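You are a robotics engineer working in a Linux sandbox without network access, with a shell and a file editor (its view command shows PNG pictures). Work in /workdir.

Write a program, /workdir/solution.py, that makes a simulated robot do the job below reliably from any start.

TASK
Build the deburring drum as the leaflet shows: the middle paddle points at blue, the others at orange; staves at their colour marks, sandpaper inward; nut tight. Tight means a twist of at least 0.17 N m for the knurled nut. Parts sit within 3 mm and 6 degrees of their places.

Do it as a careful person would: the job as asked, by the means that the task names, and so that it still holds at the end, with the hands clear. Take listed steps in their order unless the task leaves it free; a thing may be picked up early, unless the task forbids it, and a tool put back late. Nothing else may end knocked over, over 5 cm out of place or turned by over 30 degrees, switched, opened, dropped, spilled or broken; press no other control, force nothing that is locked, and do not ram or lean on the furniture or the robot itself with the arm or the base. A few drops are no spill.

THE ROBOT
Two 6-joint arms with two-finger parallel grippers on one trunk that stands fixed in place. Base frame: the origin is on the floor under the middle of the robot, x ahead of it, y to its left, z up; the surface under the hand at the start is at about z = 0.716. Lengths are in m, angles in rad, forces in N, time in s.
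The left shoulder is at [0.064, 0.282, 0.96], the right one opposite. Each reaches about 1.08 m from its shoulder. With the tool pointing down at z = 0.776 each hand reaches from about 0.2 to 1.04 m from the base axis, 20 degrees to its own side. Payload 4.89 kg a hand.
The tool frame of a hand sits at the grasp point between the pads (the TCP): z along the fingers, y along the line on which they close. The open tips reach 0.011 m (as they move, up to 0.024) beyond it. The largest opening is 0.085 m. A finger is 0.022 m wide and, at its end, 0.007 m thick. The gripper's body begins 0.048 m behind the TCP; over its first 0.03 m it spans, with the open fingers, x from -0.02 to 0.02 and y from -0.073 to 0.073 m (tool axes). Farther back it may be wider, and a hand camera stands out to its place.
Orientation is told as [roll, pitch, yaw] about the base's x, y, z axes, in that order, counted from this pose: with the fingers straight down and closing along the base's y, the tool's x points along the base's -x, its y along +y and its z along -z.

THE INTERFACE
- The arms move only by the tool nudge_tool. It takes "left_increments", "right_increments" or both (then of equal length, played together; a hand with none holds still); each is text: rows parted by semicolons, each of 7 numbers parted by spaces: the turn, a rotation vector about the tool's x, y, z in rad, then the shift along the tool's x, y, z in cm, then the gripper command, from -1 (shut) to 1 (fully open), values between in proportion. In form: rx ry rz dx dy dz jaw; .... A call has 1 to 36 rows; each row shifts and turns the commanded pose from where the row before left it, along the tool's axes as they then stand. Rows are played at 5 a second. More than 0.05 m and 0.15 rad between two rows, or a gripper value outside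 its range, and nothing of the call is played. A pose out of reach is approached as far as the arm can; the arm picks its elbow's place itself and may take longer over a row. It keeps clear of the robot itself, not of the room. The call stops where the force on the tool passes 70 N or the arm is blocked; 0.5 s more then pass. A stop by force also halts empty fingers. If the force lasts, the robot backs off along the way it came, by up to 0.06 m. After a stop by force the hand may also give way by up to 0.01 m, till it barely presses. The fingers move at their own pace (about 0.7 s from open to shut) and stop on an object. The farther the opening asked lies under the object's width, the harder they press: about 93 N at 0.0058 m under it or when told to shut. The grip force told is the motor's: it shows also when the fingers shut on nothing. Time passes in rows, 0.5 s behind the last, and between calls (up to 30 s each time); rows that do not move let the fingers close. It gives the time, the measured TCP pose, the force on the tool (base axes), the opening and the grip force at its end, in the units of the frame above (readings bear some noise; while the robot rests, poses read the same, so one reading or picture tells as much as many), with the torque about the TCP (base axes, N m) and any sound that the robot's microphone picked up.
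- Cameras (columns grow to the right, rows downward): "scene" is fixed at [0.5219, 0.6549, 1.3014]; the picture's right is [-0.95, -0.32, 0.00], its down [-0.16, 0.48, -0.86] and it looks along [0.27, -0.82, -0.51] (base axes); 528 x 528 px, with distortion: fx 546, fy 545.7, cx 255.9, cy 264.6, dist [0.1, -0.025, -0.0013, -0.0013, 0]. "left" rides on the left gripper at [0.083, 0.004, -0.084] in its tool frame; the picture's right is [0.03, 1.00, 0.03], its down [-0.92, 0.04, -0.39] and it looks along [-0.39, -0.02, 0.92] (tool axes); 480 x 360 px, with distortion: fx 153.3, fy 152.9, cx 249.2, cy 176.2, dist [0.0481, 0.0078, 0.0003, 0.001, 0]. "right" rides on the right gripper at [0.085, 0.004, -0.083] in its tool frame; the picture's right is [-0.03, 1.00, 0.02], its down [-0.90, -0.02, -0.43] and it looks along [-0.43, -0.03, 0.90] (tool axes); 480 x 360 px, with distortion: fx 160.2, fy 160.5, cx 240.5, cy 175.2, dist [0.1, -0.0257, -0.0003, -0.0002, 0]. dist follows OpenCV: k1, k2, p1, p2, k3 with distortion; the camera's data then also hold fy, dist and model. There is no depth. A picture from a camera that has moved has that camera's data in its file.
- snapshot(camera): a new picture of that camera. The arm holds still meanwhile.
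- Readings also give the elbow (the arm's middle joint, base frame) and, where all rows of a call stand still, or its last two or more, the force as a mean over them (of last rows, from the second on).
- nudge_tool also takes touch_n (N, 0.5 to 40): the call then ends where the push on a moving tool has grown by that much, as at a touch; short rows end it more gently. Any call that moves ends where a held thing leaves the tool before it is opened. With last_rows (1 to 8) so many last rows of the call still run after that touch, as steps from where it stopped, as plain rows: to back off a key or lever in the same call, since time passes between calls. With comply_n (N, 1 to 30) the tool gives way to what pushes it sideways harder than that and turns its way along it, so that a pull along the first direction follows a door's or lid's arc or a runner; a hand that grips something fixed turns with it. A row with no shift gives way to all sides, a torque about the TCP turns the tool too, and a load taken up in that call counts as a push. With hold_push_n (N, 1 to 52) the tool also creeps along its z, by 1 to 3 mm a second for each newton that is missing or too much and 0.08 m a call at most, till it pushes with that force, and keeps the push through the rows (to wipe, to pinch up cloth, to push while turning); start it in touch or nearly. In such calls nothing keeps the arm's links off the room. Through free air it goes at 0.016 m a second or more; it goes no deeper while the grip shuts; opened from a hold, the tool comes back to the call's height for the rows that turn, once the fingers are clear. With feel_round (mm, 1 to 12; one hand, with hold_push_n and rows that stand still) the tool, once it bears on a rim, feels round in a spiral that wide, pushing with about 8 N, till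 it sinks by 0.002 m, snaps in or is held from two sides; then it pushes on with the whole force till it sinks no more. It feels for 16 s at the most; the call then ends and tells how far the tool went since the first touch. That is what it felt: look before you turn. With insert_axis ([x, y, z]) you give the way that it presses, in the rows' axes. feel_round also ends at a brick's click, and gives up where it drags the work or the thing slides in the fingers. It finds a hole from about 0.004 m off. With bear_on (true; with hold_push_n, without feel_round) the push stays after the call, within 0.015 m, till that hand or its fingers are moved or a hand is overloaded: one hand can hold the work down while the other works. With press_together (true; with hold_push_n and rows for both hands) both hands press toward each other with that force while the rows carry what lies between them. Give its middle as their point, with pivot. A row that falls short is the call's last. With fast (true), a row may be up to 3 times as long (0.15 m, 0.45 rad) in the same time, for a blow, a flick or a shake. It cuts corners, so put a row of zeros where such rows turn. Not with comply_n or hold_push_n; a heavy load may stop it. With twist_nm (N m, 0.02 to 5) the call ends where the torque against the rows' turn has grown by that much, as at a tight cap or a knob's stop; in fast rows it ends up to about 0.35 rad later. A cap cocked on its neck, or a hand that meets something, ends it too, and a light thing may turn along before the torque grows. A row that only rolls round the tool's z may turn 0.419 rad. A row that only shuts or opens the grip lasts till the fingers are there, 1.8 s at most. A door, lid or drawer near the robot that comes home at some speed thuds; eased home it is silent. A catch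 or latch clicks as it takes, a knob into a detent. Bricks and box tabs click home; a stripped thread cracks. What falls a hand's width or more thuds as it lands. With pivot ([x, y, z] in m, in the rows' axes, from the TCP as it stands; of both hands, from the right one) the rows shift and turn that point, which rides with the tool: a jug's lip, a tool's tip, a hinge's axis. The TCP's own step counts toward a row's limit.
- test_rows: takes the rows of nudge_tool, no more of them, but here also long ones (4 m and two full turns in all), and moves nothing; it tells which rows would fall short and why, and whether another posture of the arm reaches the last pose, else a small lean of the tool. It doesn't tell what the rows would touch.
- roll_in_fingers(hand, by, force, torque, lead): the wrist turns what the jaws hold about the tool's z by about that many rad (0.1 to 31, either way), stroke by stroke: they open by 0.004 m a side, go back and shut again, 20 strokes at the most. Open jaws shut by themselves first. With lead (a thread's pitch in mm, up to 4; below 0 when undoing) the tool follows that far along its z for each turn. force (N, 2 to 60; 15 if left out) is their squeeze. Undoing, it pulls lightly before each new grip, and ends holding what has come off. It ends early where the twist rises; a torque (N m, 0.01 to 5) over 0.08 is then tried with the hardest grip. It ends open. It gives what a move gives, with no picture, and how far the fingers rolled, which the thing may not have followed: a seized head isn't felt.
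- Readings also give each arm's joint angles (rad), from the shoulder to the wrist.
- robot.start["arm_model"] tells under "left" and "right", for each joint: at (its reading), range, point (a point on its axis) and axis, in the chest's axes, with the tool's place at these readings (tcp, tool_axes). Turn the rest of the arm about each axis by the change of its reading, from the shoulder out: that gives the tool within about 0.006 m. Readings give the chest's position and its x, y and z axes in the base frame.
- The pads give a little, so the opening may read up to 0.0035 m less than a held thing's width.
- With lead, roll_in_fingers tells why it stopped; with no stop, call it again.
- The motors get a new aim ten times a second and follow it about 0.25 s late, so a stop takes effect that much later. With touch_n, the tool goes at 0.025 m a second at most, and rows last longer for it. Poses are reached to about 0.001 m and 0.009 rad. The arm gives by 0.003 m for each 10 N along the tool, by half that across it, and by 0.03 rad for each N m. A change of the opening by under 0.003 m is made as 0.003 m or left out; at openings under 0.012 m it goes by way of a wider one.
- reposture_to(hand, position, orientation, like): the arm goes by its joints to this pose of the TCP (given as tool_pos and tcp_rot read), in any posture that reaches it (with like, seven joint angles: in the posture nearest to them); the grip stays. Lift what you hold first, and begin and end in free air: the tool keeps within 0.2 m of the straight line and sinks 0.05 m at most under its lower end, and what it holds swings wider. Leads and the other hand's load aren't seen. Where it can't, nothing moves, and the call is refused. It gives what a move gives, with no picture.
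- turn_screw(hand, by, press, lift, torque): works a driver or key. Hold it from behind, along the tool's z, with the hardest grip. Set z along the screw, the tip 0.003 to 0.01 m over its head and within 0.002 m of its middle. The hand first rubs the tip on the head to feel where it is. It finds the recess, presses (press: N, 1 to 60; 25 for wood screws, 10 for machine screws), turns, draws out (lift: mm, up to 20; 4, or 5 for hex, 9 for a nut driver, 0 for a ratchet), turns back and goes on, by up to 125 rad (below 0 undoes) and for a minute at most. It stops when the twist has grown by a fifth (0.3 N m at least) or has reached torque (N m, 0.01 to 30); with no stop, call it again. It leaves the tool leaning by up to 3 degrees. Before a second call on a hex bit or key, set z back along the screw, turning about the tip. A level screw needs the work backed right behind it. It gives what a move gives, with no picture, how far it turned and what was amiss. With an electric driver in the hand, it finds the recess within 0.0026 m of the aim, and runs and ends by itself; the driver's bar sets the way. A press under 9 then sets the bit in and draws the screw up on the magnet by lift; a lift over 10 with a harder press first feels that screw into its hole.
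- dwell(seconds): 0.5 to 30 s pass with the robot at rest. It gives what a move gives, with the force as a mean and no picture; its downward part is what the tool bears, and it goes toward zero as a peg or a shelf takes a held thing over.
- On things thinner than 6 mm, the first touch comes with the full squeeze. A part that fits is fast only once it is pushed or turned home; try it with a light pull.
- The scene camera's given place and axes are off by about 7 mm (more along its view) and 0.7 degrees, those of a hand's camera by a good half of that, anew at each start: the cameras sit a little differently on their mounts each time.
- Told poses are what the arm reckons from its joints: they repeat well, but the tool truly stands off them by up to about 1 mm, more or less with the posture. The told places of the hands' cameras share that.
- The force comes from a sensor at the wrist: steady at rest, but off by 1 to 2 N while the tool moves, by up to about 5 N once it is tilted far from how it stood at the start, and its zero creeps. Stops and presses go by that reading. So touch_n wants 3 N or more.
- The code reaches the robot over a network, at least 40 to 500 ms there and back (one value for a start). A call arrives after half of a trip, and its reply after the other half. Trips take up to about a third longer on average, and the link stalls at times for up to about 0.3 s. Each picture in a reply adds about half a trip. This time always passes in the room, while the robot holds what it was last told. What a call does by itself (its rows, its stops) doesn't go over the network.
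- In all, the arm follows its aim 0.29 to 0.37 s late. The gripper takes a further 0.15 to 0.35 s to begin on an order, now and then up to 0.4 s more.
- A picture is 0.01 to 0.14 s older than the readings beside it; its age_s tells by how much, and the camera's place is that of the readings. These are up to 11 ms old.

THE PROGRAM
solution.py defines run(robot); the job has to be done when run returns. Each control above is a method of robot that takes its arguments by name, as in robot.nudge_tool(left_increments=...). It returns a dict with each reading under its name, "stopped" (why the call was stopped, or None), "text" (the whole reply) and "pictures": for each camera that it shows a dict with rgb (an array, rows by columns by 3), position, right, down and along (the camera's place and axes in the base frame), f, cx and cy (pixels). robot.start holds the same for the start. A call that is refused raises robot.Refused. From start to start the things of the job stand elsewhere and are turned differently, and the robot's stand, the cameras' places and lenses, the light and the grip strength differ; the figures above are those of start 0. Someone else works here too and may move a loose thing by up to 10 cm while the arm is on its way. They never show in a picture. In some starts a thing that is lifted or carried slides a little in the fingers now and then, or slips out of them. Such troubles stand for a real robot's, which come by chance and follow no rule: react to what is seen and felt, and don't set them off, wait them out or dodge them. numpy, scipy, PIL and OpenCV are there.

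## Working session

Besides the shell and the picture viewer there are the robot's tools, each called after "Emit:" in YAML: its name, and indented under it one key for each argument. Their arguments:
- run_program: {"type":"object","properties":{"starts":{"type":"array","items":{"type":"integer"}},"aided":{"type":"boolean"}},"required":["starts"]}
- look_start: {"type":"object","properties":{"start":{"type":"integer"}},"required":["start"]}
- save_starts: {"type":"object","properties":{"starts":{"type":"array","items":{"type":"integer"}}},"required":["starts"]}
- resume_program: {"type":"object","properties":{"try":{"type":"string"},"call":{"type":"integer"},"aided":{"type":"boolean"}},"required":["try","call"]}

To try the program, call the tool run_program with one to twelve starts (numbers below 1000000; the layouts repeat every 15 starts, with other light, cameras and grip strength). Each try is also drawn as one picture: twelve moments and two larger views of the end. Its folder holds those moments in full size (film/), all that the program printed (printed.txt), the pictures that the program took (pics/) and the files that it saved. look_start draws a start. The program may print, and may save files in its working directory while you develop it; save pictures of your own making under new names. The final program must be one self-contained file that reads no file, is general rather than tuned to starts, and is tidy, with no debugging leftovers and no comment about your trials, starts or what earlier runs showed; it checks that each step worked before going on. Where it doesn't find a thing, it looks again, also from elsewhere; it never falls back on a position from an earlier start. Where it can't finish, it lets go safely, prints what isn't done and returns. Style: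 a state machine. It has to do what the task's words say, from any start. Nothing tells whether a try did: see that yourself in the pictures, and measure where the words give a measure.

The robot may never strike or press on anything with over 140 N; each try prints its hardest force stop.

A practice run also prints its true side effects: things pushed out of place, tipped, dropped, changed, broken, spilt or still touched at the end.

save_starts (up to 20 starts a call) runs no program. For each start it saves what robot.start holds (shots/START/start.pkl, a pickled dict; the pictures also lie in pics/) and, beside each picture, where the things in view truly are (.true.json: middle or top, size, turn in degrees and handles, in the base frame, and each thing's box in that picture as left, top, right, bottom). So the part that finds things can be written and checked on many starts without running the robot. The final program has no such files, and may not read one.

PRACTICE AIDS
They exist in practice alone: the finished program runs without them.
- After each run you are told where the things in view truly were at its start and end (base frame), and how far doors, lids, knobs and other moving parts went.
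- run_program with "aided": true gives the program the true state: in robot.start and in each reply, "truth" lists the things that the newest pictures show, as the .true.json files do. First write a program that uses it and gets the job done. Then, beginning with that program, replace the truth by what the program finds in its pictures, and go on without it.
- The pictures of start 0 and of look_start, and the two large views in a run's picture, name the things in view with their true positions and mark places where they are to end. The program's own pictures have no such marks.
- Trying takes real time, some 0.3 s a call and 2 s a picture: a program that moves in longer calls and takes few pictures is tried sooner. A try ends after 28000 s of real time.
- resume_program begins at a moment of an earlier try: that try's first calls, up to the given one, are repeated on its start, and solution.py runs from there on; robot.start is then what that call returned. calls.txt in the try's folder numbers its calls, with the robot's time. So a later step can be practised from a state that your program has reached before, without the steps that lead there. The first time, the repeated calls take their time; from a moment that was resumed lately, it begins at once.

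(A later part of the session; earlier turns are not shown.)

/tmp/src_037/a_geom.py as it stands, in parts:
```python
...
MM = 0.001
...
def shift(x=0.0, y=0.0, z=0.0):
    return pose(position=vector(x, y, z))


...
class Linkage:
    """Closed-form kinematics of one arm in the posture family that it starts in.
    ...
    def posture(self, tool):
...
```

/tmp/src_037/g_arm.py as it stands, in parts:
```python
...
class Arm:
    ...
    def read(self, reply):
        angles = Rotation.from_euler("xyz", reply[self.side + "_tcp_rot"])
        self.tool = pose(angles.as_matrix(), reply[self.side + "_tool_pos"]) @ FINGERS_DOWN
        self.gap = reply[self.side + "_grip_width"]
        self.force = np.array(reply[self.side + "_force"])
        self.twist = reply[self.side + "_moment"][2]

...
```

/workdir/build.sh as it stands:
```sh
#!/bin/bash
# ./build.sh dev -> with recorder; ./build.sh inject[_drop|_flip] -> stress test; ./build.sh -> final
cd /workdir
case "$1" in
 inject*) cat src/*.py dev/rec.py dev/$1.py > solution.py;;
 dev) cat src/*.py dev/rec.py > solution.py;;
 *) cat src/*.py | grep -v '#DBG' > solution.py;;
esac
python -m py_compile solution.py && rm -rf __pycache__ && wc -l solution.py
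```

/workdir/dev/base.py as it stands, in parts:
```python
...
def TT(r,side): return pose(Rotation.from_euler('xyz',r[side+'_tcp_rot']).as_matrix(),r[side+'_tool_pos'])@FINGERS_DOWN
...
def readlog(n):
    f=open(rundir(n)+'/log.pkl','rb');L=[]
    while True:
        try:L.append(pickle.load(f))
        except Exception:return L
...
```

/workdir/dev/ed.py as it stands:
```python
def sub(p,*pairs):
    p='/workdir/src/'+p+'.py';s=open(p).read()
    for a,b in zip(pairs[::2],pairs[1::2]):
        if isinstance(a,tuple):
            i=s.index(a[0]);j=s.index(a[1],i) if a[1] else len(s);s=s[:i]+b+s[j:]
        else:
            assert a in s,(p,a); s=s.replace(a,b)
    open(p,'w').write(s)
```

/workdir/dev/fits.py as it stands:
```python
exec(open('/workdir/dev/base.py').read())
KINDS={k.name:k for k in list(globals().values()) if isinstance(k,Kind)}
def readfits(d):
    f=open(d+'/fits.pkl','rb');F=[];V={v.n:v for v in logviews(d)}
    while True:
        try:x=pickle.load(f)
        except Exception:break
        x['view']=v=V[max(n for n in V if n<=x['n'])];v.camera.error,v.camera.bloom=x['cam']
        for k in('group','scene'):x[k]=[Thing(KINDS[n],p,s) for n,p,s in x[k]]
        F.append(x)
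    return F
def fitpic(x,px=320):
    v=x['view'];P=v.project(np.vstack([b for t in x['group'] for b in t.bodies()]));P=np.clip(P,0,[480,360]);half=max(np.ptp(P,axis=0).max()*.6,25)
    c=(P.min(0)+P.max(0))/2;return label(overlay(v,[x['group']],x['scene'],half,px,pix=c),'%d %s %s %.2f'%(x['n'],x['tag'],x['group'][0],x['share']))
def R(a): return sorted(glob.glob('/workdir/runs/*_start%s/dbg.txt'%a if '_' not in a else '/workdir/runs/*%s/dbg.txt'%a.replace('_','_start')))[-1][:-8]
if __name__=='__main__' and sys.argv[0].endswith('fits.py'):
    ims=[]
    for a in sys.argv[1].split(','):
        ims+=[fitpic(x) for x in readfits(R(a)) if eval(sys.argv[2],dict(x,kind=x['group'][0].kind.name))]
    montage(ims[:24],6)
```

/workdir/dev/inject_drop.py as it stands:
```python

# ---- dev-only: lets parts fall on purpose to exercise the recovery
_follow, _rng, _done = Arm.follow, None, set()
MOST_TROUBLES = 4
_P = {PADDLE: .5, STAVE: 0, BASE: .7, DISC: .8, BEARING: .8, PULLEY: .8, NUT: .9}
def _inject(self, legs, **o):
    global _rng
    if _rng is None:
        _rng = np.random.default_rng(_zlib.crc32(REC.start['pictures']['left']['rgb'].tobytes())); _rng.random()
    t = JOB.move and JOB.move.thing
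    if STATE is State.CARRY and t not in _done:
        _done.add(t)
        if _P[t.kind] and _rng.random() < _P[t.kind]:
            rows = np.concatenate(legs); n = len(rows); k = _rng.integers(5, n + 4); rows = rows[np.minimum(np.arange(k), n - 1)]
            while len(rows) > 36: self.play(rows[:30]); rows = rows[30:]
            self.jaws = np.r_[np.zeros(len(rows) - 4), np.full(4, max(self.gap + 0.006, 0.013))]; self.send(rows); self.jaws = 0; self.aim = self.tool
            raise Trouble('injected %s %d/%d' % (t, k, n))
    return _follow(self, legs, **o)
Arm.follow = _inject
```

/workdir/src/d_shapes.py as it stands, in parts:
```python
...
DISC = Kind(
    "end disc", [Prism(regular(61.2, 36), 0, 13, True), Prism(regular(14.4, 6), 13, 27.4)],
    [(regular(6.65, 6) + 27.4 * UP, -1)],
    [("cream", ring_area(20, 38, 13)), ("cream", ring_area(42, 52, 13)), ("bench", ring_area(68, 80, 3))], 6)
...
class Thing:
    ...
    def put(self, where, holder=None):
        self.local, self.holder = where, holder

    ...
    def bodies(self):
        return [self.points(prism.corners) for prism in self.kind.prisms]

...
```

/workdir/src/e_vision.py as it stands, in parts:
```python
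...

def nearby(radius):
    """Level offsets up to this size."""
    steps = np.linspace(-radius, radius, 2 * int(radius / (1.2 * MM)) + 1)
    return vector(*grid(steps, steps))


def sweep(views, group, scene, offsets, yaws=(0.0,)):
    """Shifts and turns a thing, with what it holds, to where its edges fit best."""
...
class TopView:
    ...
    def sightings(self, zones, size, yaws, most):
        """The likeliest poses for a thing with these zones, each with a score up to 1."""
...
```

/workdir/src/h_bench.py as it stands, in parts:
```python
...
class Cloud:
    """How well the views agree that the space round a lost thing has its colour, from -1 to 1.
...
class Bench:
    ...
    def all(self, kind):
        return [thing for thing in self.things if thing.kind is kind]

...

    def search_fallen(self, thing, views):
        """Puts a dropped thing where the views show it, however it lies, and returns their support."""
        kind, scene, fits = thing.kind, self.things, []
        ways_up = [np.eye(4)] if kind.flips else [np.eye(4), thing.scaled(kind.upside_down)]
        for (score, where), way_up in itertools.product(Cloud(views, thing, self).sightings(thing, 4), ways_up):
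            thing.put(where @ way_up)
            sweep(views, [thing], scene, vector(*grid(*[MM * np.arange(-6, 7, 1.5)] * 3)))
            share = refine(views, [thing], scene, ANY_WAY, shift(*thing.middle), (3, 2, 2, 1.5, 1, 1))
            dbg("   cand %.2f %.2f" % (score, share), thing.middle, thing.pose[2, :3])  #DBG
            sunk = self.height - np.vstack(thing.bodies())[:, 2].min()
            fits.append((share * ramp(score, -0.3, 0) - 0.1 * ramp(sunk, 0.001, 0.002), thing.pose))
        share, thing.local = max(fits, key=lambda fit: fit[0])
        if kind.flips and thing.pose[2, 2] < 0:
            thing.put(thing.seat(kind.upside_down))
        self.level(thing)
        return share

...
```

Emit:
run_program:
  starts: [92,93,94,95,96,97,98,99]
  aided: true

```text
start 92: the program ran to its end; ended at 1350 s after 500 calls; force stops 0; side effects: none; picture: runs/039_start92/film.png
truly, at the start (base frame, m): drum base middle [0.781, -0.075, 0.802], turned -97.0 degrees; sanding stave middle [0.783, 0.155, 0.772], turned 106.0 degrees; sanding stave middle [0.888, 0.184, 0.772], turned 106.0 degrees; sanding stave middle [0.857, 0.093, 0.772], turned -74.0 degrees; sanding stave middle [0.836, 0.17, 0.772], turned -74.0 degrees; sanding stave middle [0.805, 0.078, 0.772], turned -76.0 degrees; sanding stave middle [0.91, 0.107, 0.772], turned 106.0 degrees; drum paddle middle [0.677, 0.123, 0.732], turned -100.0 degrees; drum paddle middle [0.636, -0.006, 0.732], turned -143.0 degrees; drum paddle middle [0.677, -0.214, 0.732], turned -18.0 degrees; drum end disc middle [0.692, -0.344, 0.736], turned -80.0 degrees; ball bearing middle [0.629, -0.098, 0.726], turned -114.0 degrees; drive pulley middle [0.552, -0.29, 0.729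], turned -62.0 degrees; knurled nut middle [0.783, -0.221, 0.729], turned -113.0 degrees; red plug middle [0.564, -0.376, 0.725], turned -39.0 degrees; press punch middle [0.692, 0.39, 0.748], turned -90.0 degrees
truly, at the end (base frame, m): drum base middle [0.787, -0.079, 0.802], turned -106.0 degrees; sanding stave middle [0.833, -0.093, 0.772], turned -107.0 degrees; sanding stave middle [0.799, -0.126, 0.772], turned -167.0 degrees; sanding stave middle [0.775, -0.033, 0.772], turned 13.0 degrees; sanding stave middle [0.822, -0.046, 0.772], turned -47.0 degrees; sanding stave middle [0.752, -0.113, 0.772], turned 133.0 degrees; sanding stave middle [0.74, -0.066, 0.772], turned 73.0 degrees; drum paddle middle [0.785, -0.071, 0.797], turned 14.0 degrees; drum paddle middle [0.785, -0.071, 0.753], turned 14.0 degrees; drum paddle middle [0.789, -0.087, 0.775], turned -166.0 degrees; drum end disc middle [0.787, -0.079, 0.825], turned -108.0 degrees; drive pulley middle [0.787, -0.079, 0.857], turned -164.0 degrees; knurled nut middle [0.787, -0.079, 0.874], turned -154.0 degrees; blue plug middle [0.518, -0.475, 0.725], turned -39.0 degrees; black plug middle [0.589, -0.478, 0.726], turned 7.0 degrees; yellow plug middle [0.655, -0.533, 0.725], turned -35.0 degrees

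start 93: the program ran to its end; ended at 1199 s after 429 calls; force stops 0; side effects: none; picture: runs/039_start93/film.png
truly, at the start (base frame, m): drum base middle [0.729, -0.215, 0.798], turned -49.0 degrees; sanding stave middle [0.753, -0.035, 0.77], turned 90.0 degrees; sanding stave middle [0.754, 0.042, 0.77], turned -90.0 degrees; sanding stave middle [0.807, 0.042, 0.77], turned -89.0 degrees; sanding stave middle [0.806, -0.036, 0.77], turned -90.0 degrees; sanding stave middle [0.7, -0.035, 0.77], turned -90.0 degrees; sanding stave middle [0.7, 0.043, 0.77], turned -90.0 degrees; drum paddle middle [0.561, -0.498, 0.73], turned 30.0 degrees; drum paddle middle [0.541, -0.098, 0.73], turned 161.0 degrees; drum paddle middle [0.537, -0.236, 0.73], turned -16.0 degrees; drum end disc middle [0.726, -0.424, 0.734], turned -109.0 degrees; ball bearing middle [0.481, -0.367, 0.724], turned 145.0 degrees; drive pulley middle [0.592, 0.057, 0.728], turned -101.0 degrees; knurled nut middle [0.518, -0.297, 0.727], turned -52.0 degrees; thumb nut middle [0.623, 0.164, 0.727], turned -125.0 degrees; press punch middle [0.643, 0.262, 0.746], turned -106.0 degrees
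truly, at the end (base frame, m): drum base middle [0.726, -0.214, 0.798], turned -50.0 degrees; sanding stave middle [0.734, -0.26, 0.77], turned -170.0 degrees; sanding stave middle [0.69, -0.244, 0.77], turned 130.0 degrees; sanding stave middle [0.681, -0.198, 0.77], turned 70.0 degrees; drum paddle middle [0.727, -0.221, 0.751], turned -170.0 degrees; drum end disc middle [0.726, -0.213, 0.821], turned -50.0 degrees; drive pulley middle [0.592, 0.057, 0.728], turned -101.0 degrees; knurled nut middle [0.518, -0.297, 0.727], turned -52.0 degrees; black plug middle [0.499, -0.61, 0.725], turned -48.0 degrees; red plug middle [0.474, -0.564, 0.724], turned -14.0 degrees; yellow plug middle [0.541, -0.644, 0.724], turned 13.0 degrees; blue plug middle [0.438, -0.519, 0.724], turned -7.0 degrees; green plug middle [0.6, -0.63, 0.724], turned -14.0 degrees; punch holder middle [0.68, 0.43, 0.726], turned -101.0 degrees

start 94: the program ran to its end; ended at 973 s after 382 calls; force stops 0; side effects: none; picture: runs/039_start94/film.png
truly, at the start (base frame, m): drum base middle [0.892, 0.243, 0.793], turned 120.0 degrees; sanding stave middle [0.698, 0.498, 0.765], turned 81.0 degrees; sanding stave middle [0.75, 0.489, 0.765], turned 81.0 degrees; sanding stave middle [0.789, 0.405, 0.765], turned -99.0 degrees; sanding stave middle [0.738, 0.414, 0.765], turned 82.0 degrees; sanding stave middle [0.686, 0.422, 0.765], turned -99.0 degrees; sanding stave middle [0.802, 0.481, 0.765], turned 81.0 degrees; drum paddle middle [0.761, 0.285, 0.726], turned -174.0 degrees; drum paddle middle [0.71, 0.14, 0.726], turned -138.0 degrees; drum paddle middle [0.704, 0.049, 0.726], turned 144.0 degrees; drum end disc middle [0.902, 0.051, 0.73], turned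 -103.0 degrees; ball bearing middle [0.79, 0.172, 0.72], turned -99.0 degrees; drive pulley middle [0.88, -0.07, 0.724], turned 41.0 degrees; knurled nut middle [0.755, -0.109, 0.723], turned -87.0 degrees; thumb nut middle [0.62, 0.521, 0.723], turned -135.0 degrees; stave rack middle [0.744, 0.452, 0.726], turned -99.0 degrees
truly, at the end (base frame, m): drum base middle [0.891, 0.238, 0.793], turned 120.0 degrees; sanding stave middle [0.931, 0.214, 0.765], turned -120.0 degrees; sanding stave middle [0.89, 0.192, 0.765], turned 180.0 degrees; sanding stave middle [0.85, 0.215, 0.765], turned 120.0 degrees; drum end disc middle [0.891, 0.238, 0.816], turned -120.0 degrees; ball bearing middle [0.841, 0.206, 0.82], turned -114.0 degrees; drive pulley middle [0.88, -0.07, 0.724], turned 41.0 degrees; knurled nut middle [0.755, -0.109, 0.723], turned -87.0 degrees; press punch middle [0.622, 0.627, 0.74], turned -77.0 degrees; press punch middle [0.655, 0.635, 0.74], turned -77.0 degrees; thumb nut middle [0.62, 0.521, 0.723], turned -135.0 degrees; press punch middle [0.689, 0.643, 0.74], turned -77.0 degrees; punch rack middle [0.672, 0.639, 0.727], turned -77.0 degrees; press punch middle [0.722, 0.651, 0.74], turned -77.0 degrees; punch holder middle [0.587, 0.84, 0.722], turned -53.0 degrees; thumb nut middle [0.754, 0.583, 0.723], turned -74.0 degrees

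start 95: the program ran to its end; ended at 1166 s after 447 calls; force stops 0; side effects: none; picture: runs/039_start95/film.png
truly, at the start (base frame, m): drum base middle [0.932, 0.105, 0.788], turned 81.0 degrees; sanding stave middle [0.914, 0.273, 0.76], turned 113.0 degrees; sanding stave middle [0.867, 0.253, 0.76], turned 113.0 degrees; sanding stave middle [0.933, 0.363, 0.76], turned -67.0 degrees; sanding stave middle [0.885, 0.342, 0.76], turned -67.0 degrees; sanding stave middle [0.962, 0.293, 0.76], turned -67.0 degrees; sanding stave middle [0.837, 0.322, 0.76], turned -67.0 degrees; drum paddle middle [0.785, 0.149, 0.722], turned 41.0 degrees; drum paddle middle [0.735, 0.068, 0.722], turned -123.0 degrees; drum paddle middle [0.745, -0.024, 0.722], turned -167.0 degrees; drum end disc middle [0.951, -0.089, 0.725], turned -170.0 degrees; ball bearing middle [0.808, -0.169, 0.716], turned 161.0 degrees; drive pulley middle [0.76, -0.209, 0.719], turned -168.0 degrees; knurled nut middle [0.917, -0.261, 0.719], turned -179.0 degrees; thumb nut middle [0.721, 0.375, 0.719], turned -125.0 degrees; press punch middle [0.722, 0.543, 0.738], turned -112.0 degrees
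truly, at the end (base frame, m): drum base middle [0.861, 0.095, 0.788], turned 83.0 degrees; sanding stave middle [0.879, 0.053, 0.76], turned -157.0 degrees; sanding stave middle [0.834, 0.059, 0.76], turned 143.0 degrees; sanding stave middle [0.816, 0.101, 0.76], turned 83.0 degrees; sanding stave middle [0.907, 0.09, 0.76], turned -97.0 degrees; drum paddle middle [0.865, 0.088, 0.741], turned -157.0 degrees; drum end disc middle [0.862, 0.095, 0.809], turned -157.0 degrees; drive pulley middle [0.862, 0.095, 0.84], turned -101.0 degrees; knurled nut middle [0.861, 0.095, 0.856], turned 129.0 degrees; press punch middle [0.722, 0.543, 0.738], turned -112.0 degrees; press punch middle [0.756, 0.528, 0.738], turned -112.0 degrees; punch holder middle [0.735, 0.69, 0.717], turned -72.0 degrees; press punch middle [0.79, 0.514, 0.738], turned -112.0 degrees; punch rack middle [0.773, 0.521, 0.724], turned -112.0 degrees

start 96: the program ran to its end; ended at 1218 s after 446 calls; force stops 0; side effects: none; picture: runs/039_start96/film.png
truly, at the start (base frame, m): drum base middle [0.744, -0.11, 0.801], turned 22.0 degrees; sanding stave middle [0.764, 0.09, 0.771], turned -80.0 degrees; sanding stave middle [0.71, 0.08, 0.771], turned 99.0 degrees; sanding stave middle [0.819, 0.1, 0.771], turned -80.0 degrees; sanding stave middle [0.695, 0.16, 0.771], turned -80.0 degrees; sanding stave middle [0.804, 0.18, 0.771], turned -81.0 degrees; sanding stave middle [0.75, 0.17, 0.771], turned -80.0 degrees; drum paddle middle [0.599, 0.132, 0.73], turned 98.0 degrees; drum paddle middle [0.596, -0.25, 0.73], turned -88.0 degrees; drum paddle middle [0.586, -0.134, 0.73], turned -56.0 degrees; drum end disc middle [0.767, -0.306, 0.733], turned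 -157.0 degrees; ball bearing middle [0.569, -0.352, 0.723], turned 76.0 degrees; drive pulley middle [0.597, -0.033, 0.727], turned 119.0 degrees; knurled nut middle [0.625, -0.298, 0.726], turned -63.0 degrees; thumb nut middle [0.663, 0.278, 0.726], turned -62.0 degrees; thumb nut middle [0.566, 0.264, 0.726], turned -120.0 degrees
truly, at the end (base frame, m): drum base middle [0.746, -0.11, 0.801], turned 22.0 degrees; sanding stave middle [0.716, -0.149, 0.771], turned 142.0 degrees; sanding stave middle [0.776, -0.072, 0.771], turned -38.0 degrees; sanding stave middle [0.728, -0.065, 0.771], turned 22.0 degrees; sanding stave middle [0.764, -0.156, 0.771], turned 22.0 degrees; sanding stave middle [0.795, -0.117, 0.771], turned -98.0 degrees; sanding stave middle [0.698, -0.103, 0.771], turned 82.0 degrees; drum paddle middle [0.743, -0.103, 0.796], turned 22.0 degrees; drum end disc middle [0.865, -0.258, 0.733], turned -127.0 degrees; ball bearing middle [0.569, -0.352, 0.723], turned 76.0 degrees; knurled nut middle [0.625, -0.298, 0.726], turned -63.0 degrees; punch holder middle [0.538, 0.533, 0.725], turned -92.0 degrees; blue plug middle [0.569, -0.498, 0.723], turned -11.0 degrees; red plug middle [0.609, -0.459, 0.723], turned 1.0 degrees; press punch middle [0.539, 0.351, 0.745], turned -82.0 degrees; press bed middle [0.7, 0.522, 0.783], turned -73.0 degrees

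start 97: the program ran to its end; ended at 1212 s after 463 calls; force stops 0; side effects: none; picture: runs/039_start97/film.png
truly, at the start (base frame, m): drum base middle [0.788, -0.113, 0.794], turned 113.0 degrees; sanding stave middle [0.749, 0.127, 0.765], turned -105.0 degrees; sanding stave middle [0.768, 0.205, 0.765], turned -104.0 degrees; sanding stave middle [0.695, 0.14, 0.765], turned -104.0 degrees; sanding stave middle [0.715, 0.219, 0.765], turned 76.0 degrees; sanding stave middle [0.822, 0.192, 0.765], turned 76.0 degrees; sanding stave middle [0.802, 0.113, 0.765], turned 76.0 degrees; drum paddle middle [0.59, -0.315, 0.724], turned 113.0 degrees; drum paddle middle [0.641, -0.031, 0.724], turned -49.0 degrees; drum paddle middle [0.608, -0.194, 0.724], turned 54.0 degrees; drum end disc middle [0.788, -0.296, 0.727], turned -7.0 degrees; ball bearing middle [0.595, -0.135, 0.717], turned 106.0 degrees; drive pulley middle [0.619, 0.152, 0.721], turned -90.0 degrees; knurled nut middle [0.673, -0.15, 0.721], turned -12.0 degrees; red plug middle [0.584, -0.398, 0.717], turned -10.0 degrees; black plug middle [0.645, -0.431, 0.718], turned -28.0 degrees
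truly, at the end (base frame, m): drum base middle [0.79, -0.105, 0.794], turned 103.0 degrees; sanding stave middle [0.742, -0.116, 0.765], turned 103.0 degrees; sanding stave middle [0.756, -0.07, 0.765], turned 43.0 degrees; sanding stave middle [0.804, -0.058, 0.765], turned -17.0 degrees; drum end disc middle [0.79, -0.105, 0.818], turned 43.0 degrees; drive pulley middle [0.79, -0.105, 0.85], turned -18.0 degrees; knurled nut middle [0.79, -0.105, 0.867], turned 169.0 degrees; blue plug middle [0.536, -0.47, 0.717], turned -9.0 degrees; yellow plug middle [0.684, -0.525, 0.717], turned 15.0 degrees; red plug middle [0.584, -0.398, 0.717], turned -10.0 degrees; black plug middle [0.645, -0.431, 0.718], turned -28.0 degrees; press punch middle [0.708, 0.381, 0.739], turned -103.0 degrees

start 98: the program ran to its end; ended at 1334 s after 440 calls; force stops 0; side effects: none; picture: runs/039_start98/film.png
truly, at the start (base frame, m): drum base middle [0.873, 0.065, 0.806], turned -47.0 degrees; sanding stave middle [0.913, 0.323, 0.778], turned -77.0 degrees; sanding stave middle [0.863, 0.312, 0.778], turned -77.0 degrees; sanding stave middle [0.829, 0.226, 0.778], turned -77.0 degrees; sanding stave middle [0.88, 0.238, 0.778], turned 103.0 degrees; sanding stave middle [0.931, 0.249, 0.778], turned -77.0 degrees; sanding stave middle [0.812, 0.3, 0.778], turned -77.0 degrees; drum paddle middle [0.718, 0.162, 0.74], turned -10.0 degrees; drum paddle middle [0.793, -0.087, 0.74], turned 37.0 degrees; drum paddle middle [0.761, -0.003, 0.74], turned 166.0 degrees; drum end disc middle [0.975, -0.121, 0.743], turned 177.0 degrees; ball bearing middle [1.012, 0.022, 0.734], turned 125.0 degrees; drive pulley middle [0.719, 0.07, 0.737],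 turned 61.0 degrees; knurled nut middle [0.792, -0.194, 0.737], turned 103.0 degrees; thumb nut middle [0.725, 0.416, 0.737], turned -103.0 degrees; press punch middle [0.73, 0.509, 0.756], turned -100.0 degrees
truly, at the end (base frame, m): drum base middle [0.801, -0.007, 0.806], turned -50.0 degrees; sanding stave middle [0.758, 0.009, 0.778], turned 71.0 degrees; sanding stave middle [0.844, -0.022, 0.778], turned -109.0 degrees; sanding stave middle [0.809, -0.052, 0.778], turned -170.0 degrees; sanding stave middle [0.766, -0.036, 0.778], turned 131.0 degrees; drum paddle middle [0.806, -0.001, 0.76], turned -47.0 degrees; drum end disc middle [0.801, -0.006, 0.828], turned -169.0 degrees; drive pulley middle [0.801, -0.007, 0.859], turned 11.0 degrees; knurled nut middle [0.801, -0.007, 0.875], turned -100.0 degrees; press punch middle [0.73, 0.509, 0.756], turned -100.0 degrees; punch holder middle [0.745, 0.652, 0.735], turned -77.0 degrees; press punch middle [0.767, 0.503, 0.756], turned -100.0 degrees; thumb nut middle [0.725, 0.416, 0.737], turned -103.0 degrees; blue plug middle [0.708, -0.38, 0.734], turned 55.0 degrees; punch rack middle [0.785, 0.499, 0.742], turned -100.0 degrees; press punch middle [0.804, 0.496, 0.756], turned -100.0 degrees

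start 99: the program ran to its end; ended at 1633 s after 607 calls; force stops 0; side effects: none; picture: runs/039_start99/film.png
truly, at the start (base frame, m): drum base middle [0.816, -0.273, 0.788], turned -33.0 degrees; sanding stave middle [0.882, 0.015, 0.762], turned 64.0 degrees; sanding stave middle [0.838, 0.036, 0.762], turned 64.0 degrees; sanding stave middle [0.806, -0.028, 0.762], turned 64.0 degrees; sanding stave middle [0.85, -0.05, 0.762], turned 64.0 degrees; sanding stave middle [0.926, -0.007, 0.762], turned 64.0 degrees; sanding stave middle [0.894, -0.071, 0.762], turned 64.0 degrees; drum paddle middle [0.766, 0.067, 0.726], turned 51.0 degrees; drum paddle middle [0.681, -0.155, 0.726], turned -31.0 degrees; drum paddle middle [0.678, -0.343, 0.726], turned -139.0 degrees; drum end disc middle [0.727, -0.478, 0.729], turned -94.0 degrees; ball bearing middle [0.571, -0.407, 0.72], turned -6.0 degrees; drive pulley middle [0.601, -0.236, 0.723], turned -37.0 degrees; knurled nut middle [0.594, -0.364, 0.723], turned -126.0 degrees; press punch middle [0.774, 0.166, 0.744], turned -68.0 degrees; thumb nut middle [0.664, 0.184, 0.723], turned -156.0 degrees
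truly, at the end (base frame, m): drum base middle [0.7, -0.34, 0.788], turned -49.0 degrees; sanding stave middle [0.659, -0.326, 0.762], turned 71.0 degrees; sanding stave middle [0.667, -0.368, 0.762], turned 131.0 degrees; sanding stave middle [0.708, -0.382, 0.762], turned -169.0 degrees; sanding stave middle [0.691, -0.297, 0.762], turned 11.0 degrees; drum paddle middle [0.698, -0.332, 0.764], turned 11.0 degrees; drum paddle middle [0.693, -0.337, 0.784], turned 71.0 degrees; drum paddle middle [0.693, -0.337, 0.745], turned 68.0 degrees; drum end disc middle [0.7, -0.34, 0.809], turned 131.0 degrees; ball bearing middle [0.7, -0.34, 0.827], turned 172.0 degrees; drive pulley middle [0.7, -0.34, 0.838], turned -45.0 degrees; knurled nut middle [0.7, -0.34, 0.853], turned -147.0 degrees; blue plug middle [0.487, -0.591, 0.72], turned -8.0 degrees; yellow plug middle [0.553, -0.608, 0.72], turned 23.0 degrees; red plug middle [0.512, -0.521, 0.72], turned -59.0 degrees; black plug middle [0.585, -0.549, 0.721], turned -11.0 degrees
```

```bash
cd /workdir && export OMP_NUM_THREADS=1 OPENBLAS_NUM_THREADS=1; grep -h "injected" runs/039_start9[346]/dbg.txt; python - <<'E'
exec(open('/workdir/dev/base.py').read())
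for s in (93,94):
    L=readlog('runs/039_start%d'%s)
    for n,k,o in L[::-1]:
        T=[t for t in o.get('truth') or [] if t['name']=='ball bearing']
        if T: print(s,T[0]['centre'],T[0]['tilt']);break
E
grep -h "left the tool" runs/*/printed.txt | cut -d'(' -f1 | sort | uniq -c | sort -k2,2 -k6n | tr '\n' ';'; echo; ls -d runs/0[23]* | wc -l; tail -8 runs/039_start92/dbg.txt
```

```text
[82 229] TROUBLE injected paddle 15/32
[289 795] TROUBLE injected bearing 28/25
[40 119] TROUBLE injected paddle 11/13
[247 641] TROUBLE injected bearing 11/12
[40 126] TROUBLE injected paddle 10/29
[306 841] TROUBLE injected end disc 15/15
93 [0.725, -0.213, 0.84] 0
94 [0.841, 0.206, 0.82] 0
      1 CARRY: stopped in row 1 ;      2 CARRY: stopped in row 5 ;      2 CARRY: stopped in row 6 ;      3 CARRY: stopped in row 8 ;      2 CARRY: stopped in row 9 ;      1 CARRY: stopped in row 13 ;      1 CARRY: stopped in row 14 ;      1 CARRY: stopped in row 15 ;      1 CARRY: stopped in row 17 ;      1 CARRY: stopped in row 23 ;      1 GRASP: stopped in row 6 ;      1 GRASP: stopped in row 7 ;      8 GRASP: stopped in row 8 ;      1 INSERT: stopped in row 7 ;
125
[450 1204] TIGHTEN
[453 1210]   locate base 0.91 [0.6 0.3 0.0 -0.0 0.0 -0.1] ERR [0.8 -1.1 0.1 -0.8]
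[467 1248] stroke 2 24  -0.05 [3.5 1.7 1.9] [-0.141  0.15  -0.292]
[495 1336] stroke 8 24  the torque grew by  0.24000000000000002 [-0.6 -0.5  2.5] [ 0.659 -0.05  -0.092]
[496 1338] CHECK_NUT
[499 1342]   seated nut 0.70 [-0.1 -0.1 0.7 0.0 -0.0 0.0] ERR [0.9 -1.4 1.0 -0.0]
[499 1342] LEAVE
[500 1350] TROUBLE the right arm did not get there
```

```bash
cd /workdir && export OMP_NUM_THREADS=1 OPENBLAS_NUM_THREADS=1; cat dev/t_seek.py; python - <<'E'
exec(open('/workdir/dev/base.py').read())
L=readlog('runs/039_start92')
lk=Linkage(L[0][2],'right')
for n,k,o in L[-3:]:
    if n!='snapshot': print(n,{a:b for a,b in o.items() if a.startswith('right') or a in('stopped','time') or 'reach' in a}, lk.posture(TT(o,'right')), len(k['right_increments'].split(';')))
E
grep -h "did not get there" runs/0[23]*/printed.txt | sort | uniq -c; sed -n '/^class Linkage/,$p' src/b_hand.py
```

```text
exec(open('/workdir/dev/fits.py').read().split("if __name__")[0])
import resource
def seeks(d):
    f=open(d+'/seeks.pkl','rb');V=logviews(d)
    while True:
        try:x=pickle.load(f)
        except Exception:return
        B=Bench();B.height,B.size=x['height'],x['size'];B.clutter=Clutter(B.height);B.clutter.heights,B.clutter.bench=x['clutter']
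        un=lambda p:Thing(KINDS[p[0]],p[1],p[2],p[3]);t=un(x['thing']);B.stock=[un(p) for p in x['scene']]+[t];B.missing=[t]
        W=[[v for v in V if v.n<=x['n'] and np.allclose(v.told,p)][-1] for p in x['views']]
        for v in W:v.camera.error,v.camera.bloom=x['cams'][v.side]
        known=np.array([o.middle for o in B.things if o.kind is t.kind]+[(9,9,9)])
        T=[u for u in all_truth(W) if NAMES.get(u['name']) is t.kind]
        u=max(T,key=lambda u:length(known-u['centre']).min()) if T else None
        yield x['n'],B,t,W,u
if sys.argv[0].endswith('t_seek.py'):
    ims=[];verbose='-v' in sys.argv
    if verbose: dbg=print
    for a in sys.argv[1].split(','):
        a,*ns=a.split(':')
        for n,B,t,W,u in seeks(R(a)):
            if ns and str(n) not in ns: continue
            t0=time.time();p0=t.middle;sh=B.search_fallen(t,W);dt=time.time()-t0
            side=B.read_stave(t,W) if t.kind is STAVE else 0
            print(a,n,t,'share %.2f side %.1f'%(sh,side),'err',((t.middle-u['centre']+(t.kind is PADDLE)*.008*vector(np.cos((u['yaw']+90)*DEG),np.sin((u['yaw']+90)*DEG)))/MM).round(1),'tilt',round(np.arccos(np.clip(t.pose[2,2],-1,1))/DEG),u['tilt'],'from',((np.array(u['centre'])-p0)/MM).round(),'%.1fs'%dt)
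            ims+=[label(overlay(v,[[t]],B.things,45,240,centre=np.array(u['centre'])),'%s %d %.2f'%(a,n,sh)) for v in W]
    montage(ims[:48],8);print(resource.getrusage(0).ru_maxrss//1000,'MB')
nudge_tool {'stopped': None, 'time': 1342.1, 'right_tool_pos': [0.7875, -0.0801, 0.9505], 'right_tcp_rot': [0.002, 0.002, 3.014], 'right_force': [0.5, -0.4, -0.2], 'right_moment': [0.05, 0.08, 0.02], 'right_grip_width': 0.0456, 'right_gripper_force': 0.0, 'right_joint angles': [0.271, 0.799, 0.0, 0.934, 1.735, 1.573, -2.744], 'right_elbow': [0.3521, -0.3318, 1.256], "right joints allow a turn about the tool's z of": [5.76, -0.175]} [ 0.271  0.691  0.232  0.001 -0.003  2.743] 6
nudge_tool {'stopped': None, 'time': 1349.8, 'right_tool_pos': [0.4809, -0.5976, 1.0476], 'right_tcp_rot': [0.0, 0.005, -0.689], 'right_force': [0.9, -0.3, 0.1], 'right_moment': [0.05, 0.18, 0.02], 'right_grip_width': 0.0456, 'right_gripper_force': 0.1, 'right_joint angles': [-0.696, -0.101, 0.0, 1.911, 1.805, 1.571, -0.009], 'right_elbow': [0.032, -0.3871, 1.383], "right joints allow a turn about the tool's z of": [2.967, -2.967]} [-0.697  0.338  0.33  -0.005 -0.     0.008] 31
      1 INSERT: the left arm did not get there
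      1 LEAVE: the right arm did not get there
      1 TIGHTEN: the left arm did not get there
      1 TIGHTEN: the right arm did not get there
```

```bash
cd /workdir && export OMP_NUM_THREADS=1 OPENBLAS_NUM_THREADS=1; python - <<'E'
exec(open('dev/ed.py').read())
sub('h_bench','''    def search_fallen(self, thing, views):
''','''    def perches(self, thing, views):
        """Likely poses of a thing on top of the end disc, where only its edges may tell it; they score 0."""
        for body in [body for disc in self.all(DISC) for body in disc.bodies()]:
            thing.put(shift(*body[:, :2].mean(0), body[:, 2].max()))
            sweep(views, [thing], [], nearby(np.ptp(body[:, 0]) / 2, 2 * MM), thing.kind.trial_yaws)
            yield 0, thing.pose

    def search_fallen(self, thing, views):
''','''        for (score, where), way_up in itertools.product(Cloud(views, thing, self).sightings(thing, 4), ways_up):
''','''        sightings = [*Cloud(views, thing, self).sightings(thing, 4), *self.perches(thing, views)]
        for (score, where), way_up in itertools.product(sightings, ways_up):
''')
sub('e_vision','''def nearby(radius):''','''def nearby(radius, step=1.2 * MM):''','''int(radius / (1.2 * MM))''','''int(radius / step)''')
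sub('h_bench',''', 2 * MM), thing.kind.trial_yaws)''',''', 2 * MM))''',
'''"""Likely poses of a thing on top of the end disc, where only its edges may tell it; they score 0."""
        for body in [body for disc in self.all(DISC) for body in disc.bodies()]:''','''"""Likely poses of a grey thing on top of the end disc, where only its edges tell it; they score 0."""
        for body in [body for disc in self.all(DISC) for body in disc.bodies() if thing.looks == "grey"]:''')
E
python dev/t_seek.py 039_93,039_94,039_97,039_99,039_92 2>&1 | grep "bearing\|MB\|Error\|line"
```

```text
039_93 303 bearing share 0.93 side 0.0 err [ 0.1 -0.7 -0.8] tilt 0 0 from [ -0.   2. -58.] 10.3s
039_93 311 bearing share 0.91 side 0.0 err [ 0.  -0.8 -0.5] tilt 0 0 from [ 13. -26.   1.] 10.1s
039_93 319 bearing share 0.90 side 0.0 err [ 0.1 -0.7 -0.5] tilt 0 0 from [-21. -45.  11.] 10.1s
039_93 349 bearing share 0.92 side 0.0 err [ 0.  -0.7 -0.4] tilt 0 0 from [ -0.   2. -58.] 10.2s
039_93 357 bearing share 0.93 side 0.0 err [ 0.1 -1.  -0.7] tilt 0 0 from [30. -4.  1.] 9.2s
039_93 365 bearing share 0.89 side 0.0 err [ 0.1 -1.  -0.8] tilt 0 0 from [ 18. -16.   0.] 10.3s
039_93 395 bearing share 0.92 side 0.0 err [ 0.2 -0.5 -0.8] tilt 0 0 from [ -0.   2. -58.] 10.5s
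039_93 403 bearing share 0.93 side 0.0 err [ 0.3 -0.6 -0.3] tilt 0 0 from [ 19. -23.   2.] 9.6s
039_93 411 bearing share 0.91 side 0.0 err [ 0.2 -0.7 -0.6] tilt 0 0 from [20. -4. 10.] 9.2s
039_94 261 bearing share 0.90 side 0.0 err [ 0.1 -0.6  0.8] tilt 0 0 from [-49. -31. -74.] 9.4s
039_94 269 bearing share 0.93 side 0.0 err [-0.4 -1.1 -0.2] tilt 0 0 from [-21. -64.  -7.] 9.7s
039_94 277 bearing share 0.93 side 0.0 err [-0.3 -1.2 -0.5] tilt 0 0 from [-11. -31. -23.] 8.6s
039_94 305 bearing share 0.90 side 0.0 err [-0.  -0.8  0.3] tilt 0 0 from [-49. -31. -74.] 10.1s
039_94 313 bearing share 0.92 side 0.0 err [-0.3 -1.1 -0. ] tilt 0 0 from [-29. -43. -15.] 9.3s
039_94 321 bearing share 0.95 side 0.0 err [-0.5 -1.2 -0.2] tilt 0 0 from [-35. -36. -15.] 9.1s
039_94 349 bearing share 0.88 side 0.0 err [-0.  -0.5  0.3] tilt 0 0 from [-49. -31. -74.] 10.1s
039_94 357 bearing share 0.94 side 0.0 err [-0.3 -1.1 -0.3] tilt 0 0 from [-19.  -6. -16.] 8.3s
039_94 365 bearing share 0.93 side 0.0 err [-0.3 -1.2 -0.2] tilt 0 0 from [-14. -18. -14.] 8.6s
039_97 279 bearing share 0.46 side 0.0 err [192.1  19.7  98. ] tilt 11 0 from [ -79.   -7. -106.] 8.6s
039_97 287 bearing share 0.89 side 0.0 err [0.3 0.4 0.3] tilt 0 0 from [-75.  19.  -5.] 7.2s
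039_99 376 bearing share 0.65 side 0.0 err [ 0.7  0.7 -1.9] tilt 21 36 from [-20.  -6. -99.] 8.1s
039_99 384 bearing share 0.70 side 0.0 err [98.4 47.8 76.2] tilt 7 36 from [-1. -1.  2.] 8.7s
039_92 336 bearing share 0.98 side 0.0 err [ 1.3  0.2 -0.3] tilt 0 0 from [ -54.   -5. -100.] 8.0s
039_92 344 bearing share 0.96 side 0.0 err [ 1.3  0.4 -0.3] tilt 0 0 from [-1. -0.  0.] 5.8s
039_92 362 bearing share 0.97 side 0.0 err [ 0.7 -0.5 -0.3] tilt 0 0 from [67. 48.  0.] 4.8s
039_92 370 bearing share 0.98 side 0.0 err [ 1.  -0.5 -0.3] tilt 0 0 from [-1.  0.  0.] 7.5s
1062 MB
```

```bash
cd /workdir && export OMP_NUM_THREADS=1 OPENBLAS_NUM_THREADS=1; python - <<'E'
exec(open('dev/ed.py').read())
sub('h_bench','''where only its edges tell it; they score 0."""''','''where only its edges tell it.

        They get a low score, because the disc's hub has much the same edges.
        """''','yield 0, thing.pose','yield -0.09, thing.pose')
E
python dev/t_seek.py 039_93:303:365,039_94:349,039_97:279,039_99:376:384 2>&1 | grep "bearing\|Error\|line"
sed -e 's/^_P = .*/_P = {PADDLE: .35, STAVE: 0, BASE: 0, DISC: 0, BEARING: 1, PULLEY: .9, NUT: 1}/' -e 's/k = _rng.integers(5, n + 4)/k = _rng.integers(max(n - 3, 5), n + 3)/' dev/inject_drop.py > dev/inject_late.py; ./build.sh inject_late
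```

```text
039_93 303 bearing share 0.65 side 0.0 err [ 0.1 -0.7 -0.8] tilt 0 0 from [ -0.   2. -58.] 11.0s
039_93 365 bearing share 0.62 side 0.0 err [ 0.1 -1.  -0.8] tilt 0 0 from [ 18. -16.   0.] 10.6s
039_94 349 bearing share 0.62 side 0.0 err [-0.  -0.5  0.3] tilt 0 0 from [-49. -31. -74.] 10.5s
039_97 279 bearing share 0.35 side 0.0 err [ 74.8 -19.3   4.7] tilt 21 0 from [ -79.   -7. -106.] 9.0s
039_99 376 bearing share 0.65 side 0.0 err [ 0.7  0.7 -1.9] tilt 21 36 from [-20.  -6. -99.] 7.8s
039_99 384 bearing share 0.69 side 0.0 err [-0.3  1.6  0.3] tilt 45 36 from [-1. -1.  2.] 8.1s
2250 solution.py
```

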